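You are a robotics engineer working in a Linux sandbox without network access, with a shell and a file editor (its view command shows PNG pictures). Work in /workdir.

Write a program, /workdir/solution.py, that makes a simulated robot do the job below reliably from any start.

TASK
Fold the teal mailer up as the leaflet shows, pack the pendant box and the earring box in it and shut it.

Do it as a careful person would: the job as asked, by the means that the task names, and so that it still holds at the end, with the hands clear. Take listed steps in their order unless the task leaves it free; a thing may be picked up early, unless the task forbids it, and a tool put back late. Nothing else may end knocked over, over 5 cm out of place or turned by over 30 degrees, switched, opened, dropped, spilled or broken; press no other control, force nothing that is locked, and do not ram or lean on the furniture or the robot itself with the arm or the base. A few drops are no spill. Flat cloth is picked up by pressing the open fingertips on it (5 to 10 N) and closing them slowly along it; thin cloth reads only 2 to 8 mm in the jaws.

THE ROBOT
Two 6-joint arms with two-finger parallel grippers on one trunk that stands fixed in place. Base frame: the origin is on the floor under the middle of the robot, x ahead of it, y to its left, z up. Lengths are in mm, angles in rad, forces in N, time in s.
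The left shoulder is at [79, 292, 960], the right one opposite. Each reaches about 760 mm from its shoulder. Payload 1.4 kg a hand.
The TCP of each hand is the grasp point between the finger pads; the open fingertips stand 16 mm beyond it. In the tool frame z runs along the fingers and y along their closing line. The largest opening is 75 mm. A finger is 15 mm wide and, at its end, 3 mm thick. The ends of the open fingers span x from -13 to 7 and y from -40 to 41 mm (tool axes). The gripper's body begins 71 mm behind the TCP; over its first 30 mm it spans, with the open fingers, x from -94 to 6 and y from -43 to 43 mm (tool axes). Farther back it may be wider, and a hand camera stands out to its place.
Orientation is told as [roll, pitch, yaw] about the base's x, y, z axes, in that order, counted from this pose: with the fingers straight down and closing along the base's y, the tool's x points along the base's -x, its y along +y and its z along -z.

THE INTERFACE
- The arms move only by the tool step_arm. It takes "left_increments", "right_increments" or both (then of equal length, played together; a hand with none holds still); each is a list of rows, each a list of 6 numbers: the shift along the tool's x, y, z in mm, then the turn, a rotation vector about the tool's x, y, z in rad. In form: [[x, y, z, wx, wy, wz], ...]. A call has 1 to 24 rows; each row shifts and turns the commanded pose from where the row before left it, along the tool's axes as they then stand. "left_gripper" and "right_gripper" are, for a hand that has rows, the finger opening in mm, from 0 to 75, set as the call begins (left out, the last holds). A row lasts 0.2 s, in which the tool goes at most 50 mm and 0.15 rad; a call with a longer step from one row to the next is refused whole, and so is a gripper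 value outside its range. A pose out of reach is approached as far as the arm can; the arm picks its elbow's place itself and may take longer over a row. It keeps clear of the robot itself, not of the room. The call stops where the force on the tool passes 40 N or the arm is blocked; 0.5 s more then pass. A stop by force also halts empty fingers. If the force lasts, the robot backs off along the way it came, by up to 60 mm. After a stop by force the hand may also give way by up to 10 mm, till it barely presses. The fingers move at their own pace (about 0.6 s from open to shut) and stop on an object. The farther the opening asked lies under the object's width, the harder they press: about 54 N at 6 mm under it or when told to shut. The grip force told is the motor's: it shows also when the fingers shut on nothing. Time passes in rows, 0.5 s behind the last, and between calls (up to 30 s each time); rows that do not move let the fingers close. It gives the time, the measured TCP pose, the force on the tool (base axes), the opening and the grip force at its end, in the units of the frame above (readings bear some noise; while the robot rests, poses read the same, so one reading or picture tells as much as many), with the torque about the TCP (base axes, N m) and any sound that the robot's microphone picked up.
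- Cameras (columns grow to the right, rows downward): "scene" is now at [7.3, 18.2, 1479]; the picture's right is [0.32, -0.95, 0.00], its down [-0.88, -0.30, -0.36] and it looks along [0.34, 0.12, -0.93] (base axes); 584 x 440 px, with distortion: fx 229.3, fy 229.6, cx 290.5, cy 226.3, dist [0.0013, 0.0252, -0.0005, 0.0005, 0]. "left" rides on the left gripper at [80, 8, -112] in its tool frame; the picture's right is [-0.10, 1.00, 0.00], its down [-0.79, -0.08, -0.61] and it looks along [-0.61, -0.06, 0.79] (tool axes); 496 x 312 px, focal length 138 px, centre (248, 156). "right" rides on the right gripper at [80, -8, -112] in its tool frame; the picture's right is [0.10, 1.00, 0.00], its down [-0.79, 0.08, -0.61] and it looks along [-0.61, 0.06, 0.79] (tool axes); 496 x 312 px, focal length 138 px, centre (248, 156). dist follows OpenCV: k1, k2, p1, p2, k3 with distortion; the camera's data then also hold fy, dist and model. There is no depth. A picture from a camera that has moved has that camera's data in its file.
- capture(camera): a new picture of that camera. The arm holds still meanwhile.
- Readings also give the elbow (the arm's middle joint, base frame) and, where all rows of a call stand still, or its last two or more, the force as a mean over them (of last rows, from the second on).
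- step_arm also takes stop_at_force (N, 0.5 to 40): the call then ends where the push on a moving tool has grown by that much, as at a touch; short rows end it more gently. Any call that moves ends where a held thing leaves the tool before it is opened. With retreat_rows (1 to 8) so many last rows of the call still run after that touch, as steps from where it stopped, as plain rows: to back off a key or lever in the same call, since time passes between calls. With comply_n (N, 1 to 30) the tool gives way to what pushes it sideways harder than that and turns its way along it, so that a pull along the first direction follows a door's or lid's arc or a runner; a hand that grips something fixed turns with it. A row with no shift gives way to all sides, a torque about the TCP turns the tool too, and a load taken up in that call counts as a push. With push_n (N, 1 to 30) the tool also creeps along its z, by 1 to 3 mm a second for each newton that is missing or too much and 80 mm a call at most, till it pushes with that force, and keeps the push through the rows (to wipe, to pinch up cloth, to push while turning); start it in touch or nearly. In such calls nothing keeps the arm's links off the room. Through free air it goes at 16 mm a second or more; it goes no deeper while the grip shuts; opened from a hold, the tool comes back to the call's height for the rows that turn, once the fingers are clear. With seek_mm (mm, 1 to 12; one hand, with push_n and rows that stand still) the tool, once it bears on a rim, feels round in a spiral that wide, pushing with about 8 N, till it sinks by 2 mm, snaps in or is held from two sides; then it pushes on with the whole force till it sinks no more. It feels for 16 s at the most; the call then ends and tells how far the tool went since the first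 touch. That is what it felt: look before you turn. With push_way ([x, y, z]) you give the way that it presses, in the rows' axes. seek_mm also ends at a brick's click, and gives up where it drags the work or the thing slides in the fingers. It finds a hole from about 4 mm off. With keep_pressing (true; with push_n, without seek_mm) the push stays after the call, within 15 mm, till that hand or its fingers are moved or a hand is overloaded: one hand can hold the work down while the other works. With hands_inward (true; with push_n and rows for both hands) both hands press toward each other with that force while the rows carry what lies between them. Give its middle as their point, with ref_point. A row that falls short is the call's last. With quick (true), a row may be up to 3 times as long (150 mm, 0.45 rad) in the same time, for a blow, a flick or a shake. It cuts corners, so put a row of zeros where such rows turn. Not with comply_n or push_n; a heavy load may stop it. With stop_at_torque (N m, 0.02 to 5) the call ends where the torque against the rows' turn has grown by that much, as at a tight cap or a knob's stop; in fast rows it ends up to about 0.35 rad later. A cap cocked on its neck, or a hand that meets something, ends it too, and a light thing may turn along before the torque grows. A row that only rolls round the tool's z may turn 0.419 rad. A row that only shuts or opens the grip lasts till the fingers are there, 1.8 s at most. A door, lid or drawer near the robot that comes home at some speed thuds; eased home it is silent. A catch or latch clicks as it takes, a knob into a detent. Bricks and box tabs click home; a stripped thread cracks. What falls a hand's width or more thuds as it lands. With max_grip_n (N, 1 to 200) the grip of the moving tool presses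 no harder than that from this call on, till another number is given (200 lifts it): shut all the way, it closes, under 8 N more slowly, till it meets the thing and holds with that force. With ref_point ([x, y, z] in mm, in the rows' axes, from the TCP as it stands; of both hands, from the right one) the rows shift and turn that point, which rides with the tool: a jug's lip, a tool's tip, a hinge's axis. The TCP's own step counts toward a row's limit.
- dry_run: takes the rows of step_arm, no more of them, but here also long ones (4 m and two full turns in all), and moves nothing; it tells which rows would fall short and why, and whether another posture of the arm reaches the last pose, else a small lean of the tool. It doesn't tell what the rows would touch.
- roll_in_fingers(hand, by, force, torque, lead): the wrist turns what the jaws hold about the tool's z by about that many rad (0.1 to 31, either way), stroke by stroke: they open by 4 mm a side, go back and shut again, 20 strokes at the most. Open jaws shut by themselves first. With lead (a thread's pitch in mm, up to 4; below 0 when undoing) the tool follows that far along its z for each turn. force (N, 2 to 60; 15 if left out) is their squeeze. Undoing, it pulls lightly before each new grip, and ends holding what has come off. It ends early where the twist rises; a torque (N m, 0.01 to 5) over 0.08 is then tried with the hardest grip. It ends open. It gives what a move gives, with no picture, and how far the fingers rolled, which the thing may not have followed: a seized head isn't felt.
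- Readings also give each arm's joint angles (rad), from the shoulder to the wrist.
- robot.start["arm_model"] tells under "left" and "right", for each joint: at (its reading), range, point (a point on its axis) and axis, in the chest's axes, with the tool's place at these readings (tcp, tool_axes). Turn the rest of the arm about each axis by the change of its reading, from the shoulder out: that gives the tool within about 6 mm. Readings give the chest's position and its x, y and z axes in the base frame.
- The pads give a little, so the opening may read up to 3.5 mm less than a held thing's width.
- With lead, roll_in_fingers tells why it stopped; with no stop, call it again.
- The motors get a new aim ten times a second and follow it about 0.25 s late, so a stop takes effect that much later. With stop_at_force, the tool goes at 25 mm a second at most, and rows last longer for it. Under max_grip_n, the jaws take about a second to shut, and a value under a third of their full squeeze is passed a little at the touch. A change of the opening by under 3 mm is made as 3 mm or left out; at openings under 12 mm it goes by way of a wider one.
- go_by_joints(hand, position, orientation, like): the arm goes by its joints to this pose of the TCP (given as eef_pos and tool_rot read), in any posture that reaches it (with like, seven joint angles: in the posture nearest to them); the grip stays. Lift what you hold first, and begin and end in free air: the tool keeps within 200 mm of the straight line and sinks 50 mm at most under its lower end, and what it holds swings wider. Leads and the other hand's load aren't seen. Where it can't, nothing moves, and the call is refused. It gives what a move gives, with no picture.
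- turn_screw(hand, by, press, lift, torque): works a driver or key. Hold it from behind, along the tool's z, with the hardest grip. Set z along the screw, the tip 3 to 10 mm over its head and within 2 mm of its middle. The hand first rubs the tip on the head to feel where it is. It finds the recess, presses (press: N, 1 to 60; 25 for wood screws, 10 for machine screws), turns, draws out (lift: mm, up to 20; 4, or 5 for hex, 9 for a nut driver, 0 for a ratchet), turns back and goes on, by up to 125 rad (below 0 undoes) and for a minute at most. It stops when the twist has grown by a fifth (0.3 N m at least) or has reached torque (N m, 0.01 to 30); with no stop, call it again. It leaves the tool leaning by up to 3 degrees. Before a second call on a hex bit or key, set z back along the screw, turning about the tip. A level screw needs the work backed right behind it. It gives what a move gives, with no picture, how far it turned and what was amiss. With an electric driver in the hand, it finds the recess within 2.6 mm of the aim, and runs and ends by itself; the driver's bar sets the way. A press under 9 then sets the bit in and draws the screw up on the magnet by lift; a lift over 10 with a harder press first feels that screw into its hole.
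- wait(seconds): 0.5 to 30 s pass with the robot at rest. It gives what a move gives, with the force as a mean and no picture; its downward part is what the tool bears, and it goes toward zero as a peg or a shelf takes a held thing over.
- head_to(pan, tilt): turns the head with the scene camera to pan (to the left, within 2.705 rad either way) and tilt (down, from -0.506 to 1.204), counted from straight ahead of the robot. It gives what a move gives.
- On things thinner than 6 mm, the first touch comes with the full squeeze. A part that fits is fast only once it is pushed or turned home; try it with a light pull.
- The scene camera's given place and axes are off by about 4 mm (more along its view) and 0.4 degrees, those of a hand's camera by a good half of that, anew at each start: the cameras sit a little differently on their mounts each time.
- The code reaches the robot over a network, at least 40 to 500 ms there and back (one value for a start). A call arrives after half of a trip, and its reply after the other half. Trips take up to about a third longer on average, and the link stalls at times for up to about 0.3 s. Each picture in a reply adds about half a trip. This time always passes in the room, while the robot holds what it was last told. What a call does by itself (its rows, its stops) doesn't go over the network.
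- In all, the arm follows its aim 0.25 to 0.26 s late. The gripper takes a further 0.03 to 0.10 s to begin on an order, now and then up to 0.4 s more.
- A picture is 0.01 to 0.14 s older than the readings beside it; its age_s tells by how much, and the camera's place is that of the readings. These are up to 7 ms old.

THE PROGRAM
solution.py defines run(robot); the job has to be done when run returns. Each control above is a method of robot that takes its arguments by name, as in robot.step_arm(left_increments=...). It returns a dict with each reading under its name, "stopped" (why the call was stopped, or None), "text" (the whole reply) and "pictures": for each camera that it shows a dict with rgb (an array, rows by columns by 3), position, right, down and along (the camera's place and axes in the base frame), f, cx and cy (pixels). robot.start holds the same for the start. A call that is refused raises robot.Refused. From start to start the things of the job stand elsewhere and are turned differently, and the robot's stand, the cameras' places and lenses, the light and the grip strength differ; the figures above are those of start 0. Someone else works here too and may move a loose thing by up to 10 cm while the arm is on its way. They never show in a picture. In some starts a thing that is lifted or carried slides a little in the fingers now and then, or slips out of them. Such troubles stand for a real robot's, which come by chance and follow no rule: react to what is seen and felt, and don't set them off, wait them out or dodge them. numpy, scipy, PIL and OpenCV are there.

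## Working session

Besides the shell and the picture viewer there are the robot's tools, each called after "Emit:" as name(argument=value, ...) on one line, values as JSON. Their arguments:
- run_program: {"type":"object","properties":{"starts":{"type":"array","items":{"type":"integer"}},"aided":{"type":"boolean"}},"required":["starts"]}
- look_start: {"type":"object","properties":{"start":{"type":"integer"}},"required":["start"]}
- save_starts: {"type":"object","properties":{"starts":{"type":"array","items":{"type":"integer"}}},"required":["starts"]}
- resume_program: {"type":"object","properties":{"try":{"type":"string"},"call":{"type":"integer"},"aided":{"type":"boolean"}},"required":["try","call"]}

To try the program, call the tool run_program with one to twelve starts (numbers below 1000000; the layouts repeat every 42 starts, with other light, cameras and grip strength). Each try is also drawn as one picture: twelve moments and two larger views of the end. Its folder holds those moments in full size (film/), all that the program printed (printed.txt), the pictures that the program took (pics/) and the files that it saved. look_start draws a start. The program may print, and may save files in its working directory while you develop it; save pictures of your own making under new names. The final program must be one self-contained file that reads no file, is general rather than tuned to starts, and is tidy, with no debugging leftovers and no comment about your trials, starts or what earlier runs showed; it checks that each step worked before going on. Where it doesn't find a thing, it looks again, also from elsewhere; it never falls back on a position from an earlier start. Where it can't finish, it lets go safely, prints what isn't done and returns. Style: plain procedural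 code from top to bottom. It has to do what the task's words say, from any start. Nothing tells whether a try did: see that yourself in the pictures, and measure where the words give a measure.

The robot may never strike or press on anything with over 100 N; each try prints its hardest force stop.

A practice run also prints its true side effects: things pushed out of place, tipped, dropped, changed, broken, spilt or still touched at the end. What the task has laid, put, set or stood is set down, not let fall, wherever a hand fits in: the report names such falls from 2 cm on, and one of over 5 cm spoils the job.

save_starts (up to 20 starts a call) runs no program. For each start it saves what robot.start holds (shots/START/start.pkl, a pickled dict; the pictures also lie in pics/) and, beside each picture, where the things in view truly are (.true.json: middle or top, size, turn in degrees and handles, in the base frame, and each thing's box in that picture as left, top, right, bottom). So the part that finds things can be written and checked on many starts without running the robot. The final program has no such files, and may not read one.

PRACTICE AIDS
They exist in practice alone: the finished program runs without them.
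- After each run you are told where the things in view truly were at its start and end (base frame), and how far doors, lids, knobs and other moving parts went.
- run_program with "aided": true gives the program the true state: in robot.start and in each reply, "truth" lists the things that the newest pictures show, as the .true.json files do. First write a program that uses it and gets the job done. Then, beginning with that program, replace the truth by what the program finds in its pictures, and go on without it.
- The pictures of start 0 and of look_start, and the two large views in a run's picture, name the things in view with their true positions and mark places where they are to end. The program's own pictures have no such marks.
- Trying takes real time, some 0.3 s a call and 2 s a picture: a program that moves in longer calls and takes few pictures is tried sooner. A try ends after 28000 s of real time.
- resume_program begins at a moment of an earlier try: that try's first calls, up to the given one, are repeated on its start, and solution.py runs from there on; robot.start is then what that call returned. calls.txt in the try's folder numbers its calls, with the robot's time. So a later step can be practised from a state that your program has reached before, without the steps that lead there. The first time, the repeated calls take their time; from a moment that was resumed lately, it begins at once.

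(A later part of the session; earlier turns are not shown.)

```bash
cd /workdir && ls && wc -l *.py
```

```text
__pycache__
cal0.py
calls.sh
colfit.py
crop.py
dev.py
embed.py
fake.py
fit0.py
kin.py
lib.py
logpics.py
mk.sh
model.py
mont.py
motion.py
off.py
old
ops.py
out.sh
outs.sh
pics
plot.py
prim.py
runs
shots
solution.py
spheres.npy
start0
state.py
tmp
util.py
vision.py
vt.py
x0.py
x1.py
x2.py
    27 cal0.py
    37 colfit.py
     8 crop.py
   101 dev.py
     6 embed.py
    32 fake.py
    48 fit0.py
   114 kin.py
   104 lib.py
    13 logpics.py
   203 model.py
    15 mont.py
   241 motion.py
    21 off.py
   462 ops.py
    15 plot.py
    58 prim.py
  1402 solution.py
     1 state.py
    27 util.py
   278 vision.py
    47 vt.py
     4 x0.py
    12 x1.py
     8 x2.py
  3284 total
```

```bash
cd /workdir && cat kin.py model.py
```

```text
import re

import numpy as np
import cv2
from scipy.spatial.transform import Rotation

HANDS = ('left', 'right')
TABLE = 740.0
S = {}


# ---------------------------------------------------------------- geometry

def turn(axis, degrees):
    """Rotation about a coordinate axis as 4x4; degrees may be an array."""
    a = np.radians(np.asarray(degrees, float))
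    i, j = (axis + 1) % 3, (axis + 2) % 3
    T = np.zeros(a.shape + (4, 4)) + np.eye(4)
    T[..., i, i] = T[..., j, j] = np.cos(a)
    T[..., j, i] = np.sin(a)
    T[..., i, j] = -np.sin(a)
    return T


def shift(x, y=0.0, z=0.0):
    x, y, z = np.broadcast_arrays(x, y, z)
    T = np.zeros(x.shape + (4, 4)) + np.eye(4)
    T[..., 0, 3], T[..., 1, 3], T[..., 2, 3] = x, y, z
    return T


def pose(R, p):
    R, p = np.asarray(R, float), np.asarray(p, float)
    T = np.zeros(np.broadcast_shapes(R.shape[:-2], p.shape[:-1]) + (4, 4)) + np.eye(4)
    T[..., :3, :3] = R[..., :3, :3]
    T[..., :3, 3] = p
    return T


def inv(T):
    R = np.swapaxes(T[..., :3, :3], -1, -2)
    return pose(R, -(R @ T[..., :3, 3:])[..., 0])


def apply(T, points):
    points = np.asarray(points, float)
    if points.ndim == 1:
        return T[..., :3, :3] @ points + T[..., :3, 3]
    return points @ np.swapaxes(T[..., :3, :3], -1, -2) + T[..., None, :3, 3]


def twist(v):
    """Pose from a shift (mm) and a rotation vector (rad)."""
    return pose(cv2.Rodrigues(np.array(v[3:6], float))[0], v[:3])


def untwist(T):
    return np.r_[T[:3, 3], Rotation.from_matrix(T[:3, :3]).as_rotvec()]


def unit(v):
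    v = np.asarray(v, float)
    return v / (np.linalg.norm(v, axis=-1, keepdims=True) + 1e-12)


# ---------------------------------------------------------------- arms

DOWN = np.diag([-1.0, 1, -1, 1])
SIDE = {'left': 1, 'right': -1}
LOW = np.array([-148, -88, 41, -88, -88, -118.0])  # a straighter elbow lets the hand lag behind its readings
HIGH = np.array([148, 118, 175, 88, 88, 118.0])
TOOL = shift(44, 0, 166.3)


def links(hand, q):
    """Frames of the six links for joint angles in degrees; the last one is the TCP."""
    T = shift(60, 300 * SIDE[hand], 960) @ turn(2, q[..., 0])
    frames = [T]
    for k, offset, axis in ((1, (20, 0, 0), 1), (2, (0, 0, 264), 1), (3, (-60, 0, 245), 1), (4, (0, 0, 74), 0)):
        T = T @ shift(*offset) @ turn(axis, q[..., k])
        frames.append(T)
    return np.stack(frames + [T @ turn(2, q[..., 5]) @ TOOL], -3)


def forward(hand, q):
    return links(hand, q)[..., 5, :, :]


def inverse(hand, T):
    """Joint angles for TCP poses; a pose out of reach gives a stretched elbow beyond its limit."""
    wrist = (T @ inv(TOOL))[..., :3, 3] - [60, 300 * SIDE[hand], 960]
    q0 = np.arctan2(wrist[..., 1], wrist[..., 0])
    R = turn(2, -np.degrees(q0)) @ T
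    pitch = np.arctan2(R[..., 0, 2], R[..., 2, 2]) % (2 * np.pi)
    r = np.hypot(wrist[..., 0], wrist[..., 1]) - 20 - 74 * np.sin(pitch)
    z = wrist[..., 2] - 74 * np.cos(pitch)
    fore = np.hypot(60, 245)
    bend = np.arccos(np.clip((r * r + z * z - 264 ** 2 - fore ** 2) / (2 * 264 * fore), -1, 1))
    q1 = np.arctan2(r, z) - np.arctan2(fore * np.sin(bend), 264 + fore * np.cos(bend))
    q2 = np.where(bend > 0.1, bend + np.arctan2(60, 245), -1.0)
    q4 = -np.arcsin(np.clip(R[..., 1, 2], -1, 1))
    return np.degrees(np.stack([q0, q1, q2, pitch - q1 - q2, q4, np.arctan2(R[..., 1, 0], R[..., 1, 1])], -1))


def jacobian(hand, q, point):
    """Motion and turn, per rad of each joint, of a point that rides with the hand: (..., 6, 6)."""
    F = links(hand, q)
    axes = np.stack([F[..., k, :3, a] for k, a in enumerate((2, 1, 1, 1, 0, 2))], -2)
    return np.concatenate([np.cross(axes, point[..., None, :] - F[..., :3, 3][..., [0, 1, 2, 3, 4, 4], :]), axes], -1)


def reading(reply, hand):
    R = Rotation.from_euler('xyz', reply[hand + '_tool_rot']).as_matrix()
    return pose(R, reply[hand + '_eef_pos']) @ DOWN
from kin import *


# ---------------------------------------------------------------- the mailer
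# Mailer frame: origin on the table under the middle of the base, x to the right, y toward the lid.

def blank():
    """Each panel: parent, a point of its crease, its outward direction and its outline, all as it lies flat."""
    def both(half):
        return half + [(-x, y) for x, y in half[::-1]]

    panels = {
        'base': (None, (0, 0), 0, both([(93.3, -51.5), (93.3, 51.5)])),
        'front wall': ('base', (0, -51.5), -90, both([(90, -114), (90, -51.5)])),
        'back wall': ('base', (0, 51.5), 90, both([(90, 51.5), (90, 114.4)])),
        'lid': ('back wall', (0, 114.4), 90, both([(82, 114.4), (82, 214)])),
        'tuck flap': ('lid', (0, 214), 90, both([(77, 214), (77, 252), (72, 265), (59, 270)]))}
    ear = [(90, 54), (137, 54), (137, 97.5), (112, 112), (90, 112)]
    for side, s in (('left ', -1), ('right ', 1)):
        for name, parent, point, outline in (
                ('front ear', 'front wall', (90, -83), [(x, -y) for x, y in ear[::-1]]),
                ('back ear', 'back wall', (90, 83), ear),
                ('outer wall', 'base', (93.3, 0), [(93.3, -52), (156.3, -52), (156.3, 52), (93.3, 52)]),
                ('wall top', side + 'outer wall', (156.3, 0), [(156.3, -48.5), (163.3, -48.5), (163.3, 48.5), (156.3, 48.5)]),
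                ('inner wall', side + 'wall top', (163.3, 0), [(163.3, -48.5), (224, -45.5), (224, 45.5), (163.3, 48.5)]),
                ('lid wing', 'lid', (82, 165), [(82, 115.5), (100, 122), (120, 138), (136, 159), (136, 186), (82, 205)])):
            panels[side + name] = (parent, (s * point[0], point[1]), 90 - 90 * s, [(s * x, y) for x, y in outline[::s]])
    return panels


BLANK = blank()
NAMES = list(BLANK)
INDEX = {name: i for i, name in enumerate(NAMES)}
PARENT = [INDEX.get(BLANK[name][0], -1) for name in NAMES]
FLAT = np.array([shift(*BLANK[name][1]) @ turn(2, BLANK[name][2]) for name in NAMES])
OUTLINE = [apply(inv(FLAT[i]), [(x, y, 0) for x, y in BLANK[name][3]])[:, :2] for i, name in enumerate(NAMES)]
CARD = 1.5


def borders(outline):
    """The lines round a convex outline as (nx, ny, c), positive outside, padded to eight."""
    d = unit(np.roll(outline, -1, 0) - outline)
    n = np.c_[d[:, 1], -d[:, 0]]
    return np.resize(np.c_[n, -(n * outline).sum(1)], (8, 3))


BORDER = np.array([borders(outline) for outline in OUTLINE])

# The estimate S['x']: the mailer's place, its creases, how it is raised off the table,
# for each arm the joints' offsets, a shift, the camera's seat and the joints' passing play, and the scene camera's seat.
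SLOT = {name: i for i, name in enumerate(['x', 'y', 'yaw'] + NAMES[1:] + ['lift', 'tilt', 'roll'])}
ARM = {'left': 22, 'right': 43, 'scene': 64}
SIZE = 70


def angle(name):
    return S['x'][SLOT[name]]


def shape(changes=None):
    """The mailer as estimated, with some figures changed; lists of figures give a run of shapes."""
    values = np.broadcast_arrays(0, *(changes or {}).values())
    x = S['x'][:22] + np.zeros(values[0].shape + (1,))
    for name, value in zip(changes or {}, values[1:]):
        x[..., SLOT[name]] = value
    return x


def mailer(x=None):
    x = S['x'] if x is None else x
    return shift(x[..., 0], x[..., 1], TABLE) @ turn(2, x[..., 2])


def panels(x):
    """Frames of all panels: x outward from the crease, y along it, z the way it folds."""
    x = np.asarray(x)
    lift, tilt, roll = np.moveaxis(x[..., 19:22], -1, 0)
    frames = [mailer(x) @ shift(0, 51.5, CARD + lift) @ turn(0, -tilt) @ turn(1, roll) @ shift(0, -51.5)]
    for i in range(1, len(NAMES)):
        frames.append(frames[PARENT[i]] @ inv(FLAT[PARENT[i]]) @ FLAT[i] @ turn(1, -x[..., 2 + i]))
    return np.stack(frames, -3)


def panel(name, x=None):
    return panels(shape() if x is None else x)[..., INDEX[name], :, :]


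def depth_in(name, points):
    """How far points of a panel's plane lie inside its outline."""
    return -(points[..., :2] @ BORDER[INDEX[name], :, :2].T + BORDER[INDEX[name], :, 2]).max(-1)


def inland(points):
    """How far points lie inside the table's front edge."""
    return points[..., :2] @ S['edge'][:2] - S['edge'][2]


RIM = [np.vstack([np.linspace(a, b, int(np.linalg.norm(b - a) / 18) + 1, endpoint=False) for a, b in zip(outline, np.roll(outline, -1, 0))])
       for outline in OUTLINE]


def box_distance(points, frame, half):
    d = np.abs(apply(inv(frame), points.reshape(-1, 3))) - half
    return (np.linalg.norm(np.maximum(d, 0), axis=1) + np.minimum(d.max(1), 0)).reshape(points.shape[:-1])


def plate_distance(points):
    return np.hypot(np.maximum(points[..., 0] - 172, 0), np.maximum(np.abs(points[..., 2] - 865) - 42, 0))


def card_points(frames):
    return np.concatenate([apply(frames[..., i, :, :], np.c_[rim, 0 * rim[:, 0]]) for i, rim in enumerate(RIM)], -2)


def card_room(shapes):
    """Free room round the mailer in each of these shapes; its base has to stay on the table."""
    points = card_points(panels(shapes))
    free = np.minimum(plate_distance(points).min(-1), inland(points[..., :len(RIM[0]), :]).min(-1))
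    for frame, half in S['things'].values():
        free = np.minimum(free, box_distance(points, frame, half).min(-1))
    return free


def card_distance(frames, points):
    """Distance of points (..., K, n, 3) from each panel of the K shapes: (..., K, panel, n)."""
    local = apply(inv(frames).astype(np.float32), points[..., None, :, :]).astype(np.float32)
    outside = (local[..., :2] @ np.swapaxes(BORDER[..., :2], 1, 2).astype(np.float32) + BORDER[:, None, :, 2].astype(np.float32)).max(-1)
    return np.hypot(np.maximum(outside, 0), local[..., 2]) - CARD


# ---------------------------------------------------------------- shapes of the robot
# Hand poses below are those of the fingertips' end, with the tool's axes.

TIP = 16.0
ARM_BALLS = np.array([
    [1, 0, 0, 264, 50], [2, 0, 0, 60, 40], [2, -18, 0, 118, 36], [2, -40, 0, 182, 38], [2, -60, 0, 245, 42],
    [2, -60, 16, 250, 42], [2, -60, -16, 250, 42], [3, 0, 0, 74, 34], [3, -38, 0, 74, 40], [3, 20, 0, 74, 40],
    [3, -35, 0, 35, 38], [4, 0, 0, 0, 34], [4, 0, 0, 35, 32]])


def hand_balls(opening):
    """Balls (x, y, z, radius) that fill the hand."""
    balls = []
    for h, width, count in ((1.5, 12, 3), (7, 17, 3), (13, 22, 3), (20, 28, 3), (28, 34, 3), (38, 41, 3), (50, 50, 3), (62, 60, 3), (74, 80, 4)):
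        r = 1.25 + 0.115 * h
        for x in np.linspace(6 - r, 6 - width + r, count):
            balls += [(x, s * (opening / 2 + r), -h, r) for s in (-1, 1)]
    balls += [(x, y, -98, 15) for x in (-8, -32, -56, -80) for y in (-29, 0, 29)]
    return np.array(balls + [(-44, 0, -130, 32), (10, 0, -135, 12), (45, 0, -138, 12), (92, 0, -132, 24)])


def calibrated(hand, q, x=None):
    """True link frames for joint readings q."""
    c = (S['x'] if x is None else x)[..., ARM[hand]:]
    return shift(*c[..., 6:9].T)[..., None, :, :] @ links(hand, q + c[..., :6] + c[..., 15:21])


def tip_pose(hand, q):
    return calibrated(hand, q)[..., 5, :, :] @ shift(0, 0, TIP)


def joints_for(hand, T):
    c = S['x'][ARM[hand]:]
    return inverse(hand, shift(*-c[6:9]) @ T @ shift(0, 0, -TIP)) - c[:6] - c[15:21]


def body(hand, q, opening, frames=calibrated):
    """Centres (..., n, 3) and radii of the balls of arm and hand, and how far each lies behind the fingertips."""
    F = frames(hand, q)
    G = F[..., ARM_BALLS[:, 0], :, :]
    arm = (G[..., :3, :3] @ ARM_BALLS[:, 1:4, None])[..., 0] + G[..., :3, 3]
    balls = hand_balls(opening)
    centres = np.concatenate([arm, apply(F[..., 5, :, :] @ shift(0, 0, TIP), balls[:, :3])], -2)
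    return centres, np.r_[ARM_BALLS[:, 4], balls[:, 3]], np.r_[np.full(len(ARM_BALLS), 200), -balls[:, 2]]


def room(hand, q, opening, shapes=None, touching=()):
    """Least free room (mm) along joint paths (..., K, 6); the fingertips may be nearer to the panels that they are to touch."""
    centres, radii, behind = body(hand, q, opening)
    near = np.maximum(0, 16 - 0.3 * behind) * bool(touching)
    slack = 0.3 * near - radii
    free = centres[..., 2] - TABLE + near - radii
    frames = panels(np.atleast_2d(shape() if shapes is None else shapes))
    free = np.minimum(free, (card_distance(frames, centres) + 0.7 * np.outer([name in touching for name in NAMES], near)).min(-2) + slack)
    for frame, half in S['things'].values():
        free = np.minimum(free, box_distance(centres, frame, half) + slack)
    free = np.minimum(free, np.where(np.arange(len(radii)) > 3, plate_distance(centres) - radii - 12, 99))
    limits = 2.5 * np.minimum(q - LOW, HIGH - q).min(-1)
    return np.minimum(free.min(-1), limits).min(-1)


def arm_gap(hand, q, other_q):
    """Free room between the two arms, less a margin for the robot's own guard."""
    a, ra, ha = body(hand, q, S['opening'][hand], links)
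    b, rb, _ = body(other(hand), other_q, S['opening'][other(hand)], links)
    keep = (ha > 70) | (np.arange(len(ha)) % 5 == 0)
    a, b = a[..., keep, :], b[..., keep, :]
    d = (a * a).sum(-1)[..., :, None] + (b * b).sum(-1)[..., None, :] - 2 * a @ np.swapaxes(b, -1, -2)
    return (np.sqrt(np.maximum(d, 0)) - ra[keep, None] - rb[keep]).min((-1, -2)) - 25


def other(hand):
    return 'left' if hand == 'right' else 'right'
```

```bash
cd /workdir && cat motion.py
```

```text
from model import *


# ---------------------------------------------------------------- moving

STIFFNESS = np.array([400, 400, 400, 10, 10, 10.0])
FRICTION = np.array([0.12, 0.22, 0.22, 0.55, 0.7, 0.55])  # degrees by which a moving joint trails its aim
RANDOM = np.random.default_rng(0)


class Trouble(Exception):
    """A step that could not be done."""


def note(reply):
    S['reply'] = reply
    S['q'] = {hand: inverse(hand, reading(reply, hand)) for hand in HANDS}
    return reply


def where(hand):
    return tip_pose(hand, S['q'][hand])


def sag(hand, q, load):
    """How far the soft joints have to be aimed past q for the hand to exert a load: force (N) and torque (N mm)."""
    J = jacobian(hand, q, apply(forward(hand, q), [0, 0, TIP]))
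    return np.degrees(J @ load / 1000 / STIFFNESS)


def bearing(T, point, force):
    """The load of a force that acts at a point of the hand."""
    return np.r_[force, np.cross(T[:3, :3] @ point, force)]


def drive(paths, speed=40, rest=0, grip=None, **options):
    """Play joint paths, one for each hand in paths, at so many mm a row."""
    paths = {hand: np.vstack([S['aim'][hand], path]) for hand, path in paths.items()}
    count = max(len(path) for path in paths.values())
    paths = {hand: path[np.minimum(np.arange(count), len(path) - 1)] for hand, path in paths.items()}
    fine = np.linspace(0, count - 1, 12 * (count - 1) + 1)
    need = np.zeros(len(fine) - 1)
    speed = np.interp(fine[1:], np.arange(1, count), np.resize(speed, count - 1))

    def at(path, t):
        return np.stack([np.interp(t, np.arange(count), path[:, j]) for j in range(6)], 1)

    for hand, path in paths.items():
        q = at(path, fine)
        T = forward(hand, q)
        step = inv(T[:-1]) @ T[1:]
        spin = Rotation.from_matrix(step[:, :3, :3]).magnitude()
        need = np.max([need, np.linalg.norm(step[:, :3, 3], axis=1) / speed, spin / np.minimum(0.115, speed / 150),
                       np.abs(np.diff(q, axis=0)).max(1) / 10], 0)
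    clock = np.r_[0, np.cumsum(need + 1e-6)]
    t = np.interp(np.linspace(0, clock[-1], int(clock[-1]) + 2), clock, fine)
    t = np.r_[t, [count - 1] * rest]
    aims = {hand: at(path, t) for hand, path in paths.items()}
    for hand in paths if grip is not None else ():
        options[hand + '_gripper'] = S['opening'][hand] = float(grip)
    sent = {hand: [S['sent'][hand]] for hand in paths}
    for hand, q in aims.items():
        for aim, step in zip(q[1:], np.diff(q, axis=0)):
            S['trail'][hand] = np.clip(S['trail'][hand] + 3 * step, -FRICTION, FRICTION)
            sent[hand].append(aim + S['trail'][hand] + S['bias'][hand])
    for first in range(0, len(t) - 1, 24):
        for hand, q in sent.items():
            T = forward(hand, np.array(q[first:first + 25]))
            options[hand + '_increments'] = [untwist(step).tolist() for step in inv(T[:-1]) @ T[1:]]
            S['aim'][hand], S['sent'][hand] = aims[hand][first:first + 25][-1], q[first:first + 25][-1]
        reply = note(S['robot'].step_arm(**options))
        short = re.search(r'(?:as far as the arm can:|stopped in) row (\d+)', reply['text'])
        if reply['stopped'] or short:
            row = first + (int(short[1]) if short else 1)
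            S['lost'].update(aims)
            for hand, q in sent.items():
                S['aim'][hand] = S['sent'][hand] = S['q'][hand] if reply['stopped'] else q[row - 1]
            debug('stopped:', reply['stopped'], [l for l in reply['text'].split('\n') if 'reach' in l])
            if 'held thing' in str(reply['stopped']):
                return drive({hand: q[row:] for hand, q in aims.items()}, speed.min())
            S['goal'].update({hand: (where(hand), np.zeros(6)) for hand in aims})
            raise Trouble('a hand met something' if reply['stopped'] else 'a pose was out of reach')


def recall(hand):
    """After a stop, tell a hand in free air anew where it is."""
    if hand in S['lost']:
        T = forward(hand, S['q'][hand])
        S['aim'][hand] = S['sent'][hand] = S['q'][hand]
        S['goal'][hand] = where(hand), np.zeros(6)
        note(S['robot'].go_by_joints(hand=hand, position=T[:3, 3].tolist(),
                                     orientation=Rotation.from_matrix((T @ DOWN)[:3, :3]).as_euler('xyz').tolist()))
        S['lost'].remove(hand)


def between(A, B, count):
    spin = untwist(inv(A) @ B)[3:]
    return np.array([pose(A @ twist([0, 0, 0, *spin * t]), A[:3, 3] + t * (B - A)[:3, 3]) for t in np.linspace(0, 1, count + 1)[1:]])


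def aim_along(hand, poses, forces=None):
    """Joint aims that take the fingertips straight through these poses, pressing with these forces."""
    poses = np.reshape(poses, (-1, 4, 4))
    loads = np.zeros((len(poses), 6))
    if forces is not None:
        loads[:, :np.shape(forces)[-1]] = forces
    last, last_force = S['goal'][hand]
    path = []
    for T, force in zip(poses, loads):
        for k, P in enumerate(between(last, T, 4)):
            q = joints_for(hand, P)
            path.append(np.clip(q + sag(hand, q, last_force + (force - last_force) * (k + 1) / 4), LOW + [1, 1, -12, 1, 1, 1], HIGH - 1))
        last, last_force = T, force
    S['goal'][hand] = last, last_force


def move(hand, poses, forces=None, **options):
    drive({hand: aim_along(hand, poses, forces)}, **options)


def settle(hand, goal, within=1.5, tries=2, **options):
    """Go to a pose in free air and learn what the joints fall short by."""
    move(hand, goal, speed=20, **options)
    debug('settle', (goal - where(hand))[:3, 3], S['bias'][hand] * 10) if S.get('verbose') else 0
    for _ in range(tries):
        if np.linalg.norm((goal - where(hand))[:3, 3]) > within:
            S['bias'][hand] = np.clip(S['bias'][hand] + 0.6 * (S['aim'][hand] - S['q'][hand]), -2 * FRICTION - 0.2, 2 * FRICTION + 0.2)
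            move(hand, goal)
            debug('   then', (goal - where(hand))[:3, 3]) if S.get('verbose') else 0


def route(hand, goal, opening):
    """A joint path to goal that keeps clear of everything: two trees are grown from its ends till they meet."""
    ends = np.clip([joints_for(hand, S['goal'][hand][0]), goal], LOW + 1, HIGH - 1)
    tips = tip_pose(hand, ends)

    def free(q):
        return np.minimum(room(hand, q[:, None], opening), arm_gap(hand, q, S['q'][other(hand)]))

    def line(a, b):
        return np.linspace(a, b, int(np.abs(b - a).max() / 1.5) + 3)[1:]

    def reach(a, b):
        """The part of the straight way from a to b that is clear, and whether that is all of it."""
        path = line(a, b)
        for first in range(0, len(path), 12):
            q = path[first:first + 12]
            gone = np.linalg.norm(tip_pose(hand, q)[:, None, :3, 3] - tips[:, :3, 3], axis=2)
            clear = free(q) > np.minimum((start_room - 2 + 0.15 * gone).min(1), 22)
            if not clear.all():
                return path[:max(first + clear.argmin() - 1, 0)], False
        return path, True

    def branch(tree, node):
        return branch(tree, tree[node][1]) + [tree[node][0]] if node else [tree[0][0]]

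    start_room = free(ends)
    if start_room[1] < -8:
        raise Trouble('no room for the %s hand at its goal' % hand)
    trees = [[(q, 0)] for q in ends]
    for attempt in range(1200):
        side = attempt % 2
        tree, far = trees[side], trees[1 - side]
        node = RANDOM.integers(len(tree))
        if attempt < 2:
            target = tree[0][0]
        elif RANDOM.random() < 0.7:
            T = tip_pose(hand, tree[node][0])
            target = joints_for(hand, shift(*RANDOM.normal([0, 0, 50], 45)) @ T @ shift(0, 0, -RANDOM.uniform(0, 80)))
        else:
            target = tree[node][0] + RANDOM.normal(0, 25, 6)
        grown = reach(tree[node][0], np.clip(target, LOW, HIGH))[0]
        if len(grown):
            tree.append((grown[-1], node))
            nearest = np.argmin([np.abs(q - grown[-1]).max() for q, _ in far])
            if reach(grown[-1], far[nearest][0])[1]:
                way = branch(tree, len(tree) - 1) + branch(far, nearest)[::-1]
                way = way[::-1] if side else way
                break
    else:
        raise Trouble('no free way for the %s hand' % hand)
    path = np.vstack([way[0]] + [line(a, b) for a, b in zip(way, way[1:])])
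    for _ in range(40 * (attempt > 1)):
        i, j = sorted(RANDOM.integers(len(path), size=2))
        if j > i + 4 and reach(path[i], path[j])[1]:
            path = np.vstack([path[:i + 1], line(path[i], path[j]), path[j + 1:]])
    return path


def travel(hand, goal, opening=None):
    opening = S['opening'][hand] if opening is None else opening
    recall(hand)
    S['x'][ARM[hand] + 15:ARM[hand] + 21] = 0
    path = route(hand, joints_for(hand, goal), opening)
    S['goal'][hand] = goal, np.zeros(6)
    drive({hand: path}, speed=np.clip(0.7 * room(hand, path[:, None], opening), 10, 40), grip=opening)


def stance(yaw, toward=0.0, lean=0.0):
    """A hand pointing down, its back toward yaw, its wrist leaning by lean toward that direction."""
    return turn(2, toward) @ turn(1, lean) @ turn(2, np.subtract(yaw, toward)) @ DOWN


def stances(count, lean=60):
    return stance(RANDOM.uniform(-180, 180, count), RANDOM.uniform(-180, 180, count), lean * np.sqrt(RANDOM.uniform(0, 1, count)))


def rate(hand, paths, opening, shapes=None, cost=0.0, beside=None, touching=NAMES):
    """Marks for candidate paths (N, K, 4, 4): free room in mm, less their cost. beside holds the other arm's joints meanwhile."""
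    q = joints_for(hand, paths)
    inside = np.minimum(q - LOW, HIGH - q).min((1, 2))
    cost = cost + np.maximum(np.abs(np.diff(q, axis=1)).max((1, 2), initial=0) - 60, 0) + 0.15 * np.maximum(56 - q[..., 2].min(1), 0)
    low = np.minimum(apply(paths, [[-87, -35, -98], [-87, 35, -98], [92, 0, -132]])[..., 2].min((1, 2)) - TABLE - 25, 0)
    good = np.argsort(0.2 * cost - np.minimum(2.5 * inside, 8) - low)[:450]
    parts = np.array_split(good, len(good) // 40 + 1)
    free = np.concatenate([room(hand, q[part], opening, shapes, touching) for part in parts])
    marks = np.full(len(paths), -9999.0)
    marks[good] = np.minimum(free, 14) + 0.03 * np.minimum(inside[good], 25) - cost[good] + 2 * np.minimum(free - 5, 0)
    if beside is not None:
        gap = np.concatenate([arm_gap(hand, q[part], beside).min(-1) for part in parts])
        marks[good] += 0.2 * np.minimum(gap - 35, 0) + 2 * np.minimum(gap - 12, 0)
    return marks


def search(low, high, judge, count=1500, rounds=8, seed=None):
    """The best figures between low and high, and their mark: good ones that differ are varied in the next round."""
    width = np.subtract(high, low) + 1e-9
    figures = RANDOM.uniform(low, high, (count, len(low)))
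    if seed is not None:
        figures[0] = seed
    for k in range(rounds):
        marks = judge(figures)
        best = []
        for n in np.argsort(-marks):
            if len(best) < 14 and all(np.abs((figures[n] - figures[best]) / width).max(1) > 0.3 * max(1 - 1.6 * k / rounds, 0)):
                best.append(n)
        parents = figures[np.resize(best, 140)]
        spread = 0.1 * 0.15 ** (k / rounds) * width * (RANDOM.random(parents.shape) < 0.6)
        figures, mark = np.clip(np.vstack([figures[best], parents + RANDOM.normal(0, 1, spread.shape) * spread]), low, high), marks[best[0]]
    return figures[0], mark
```

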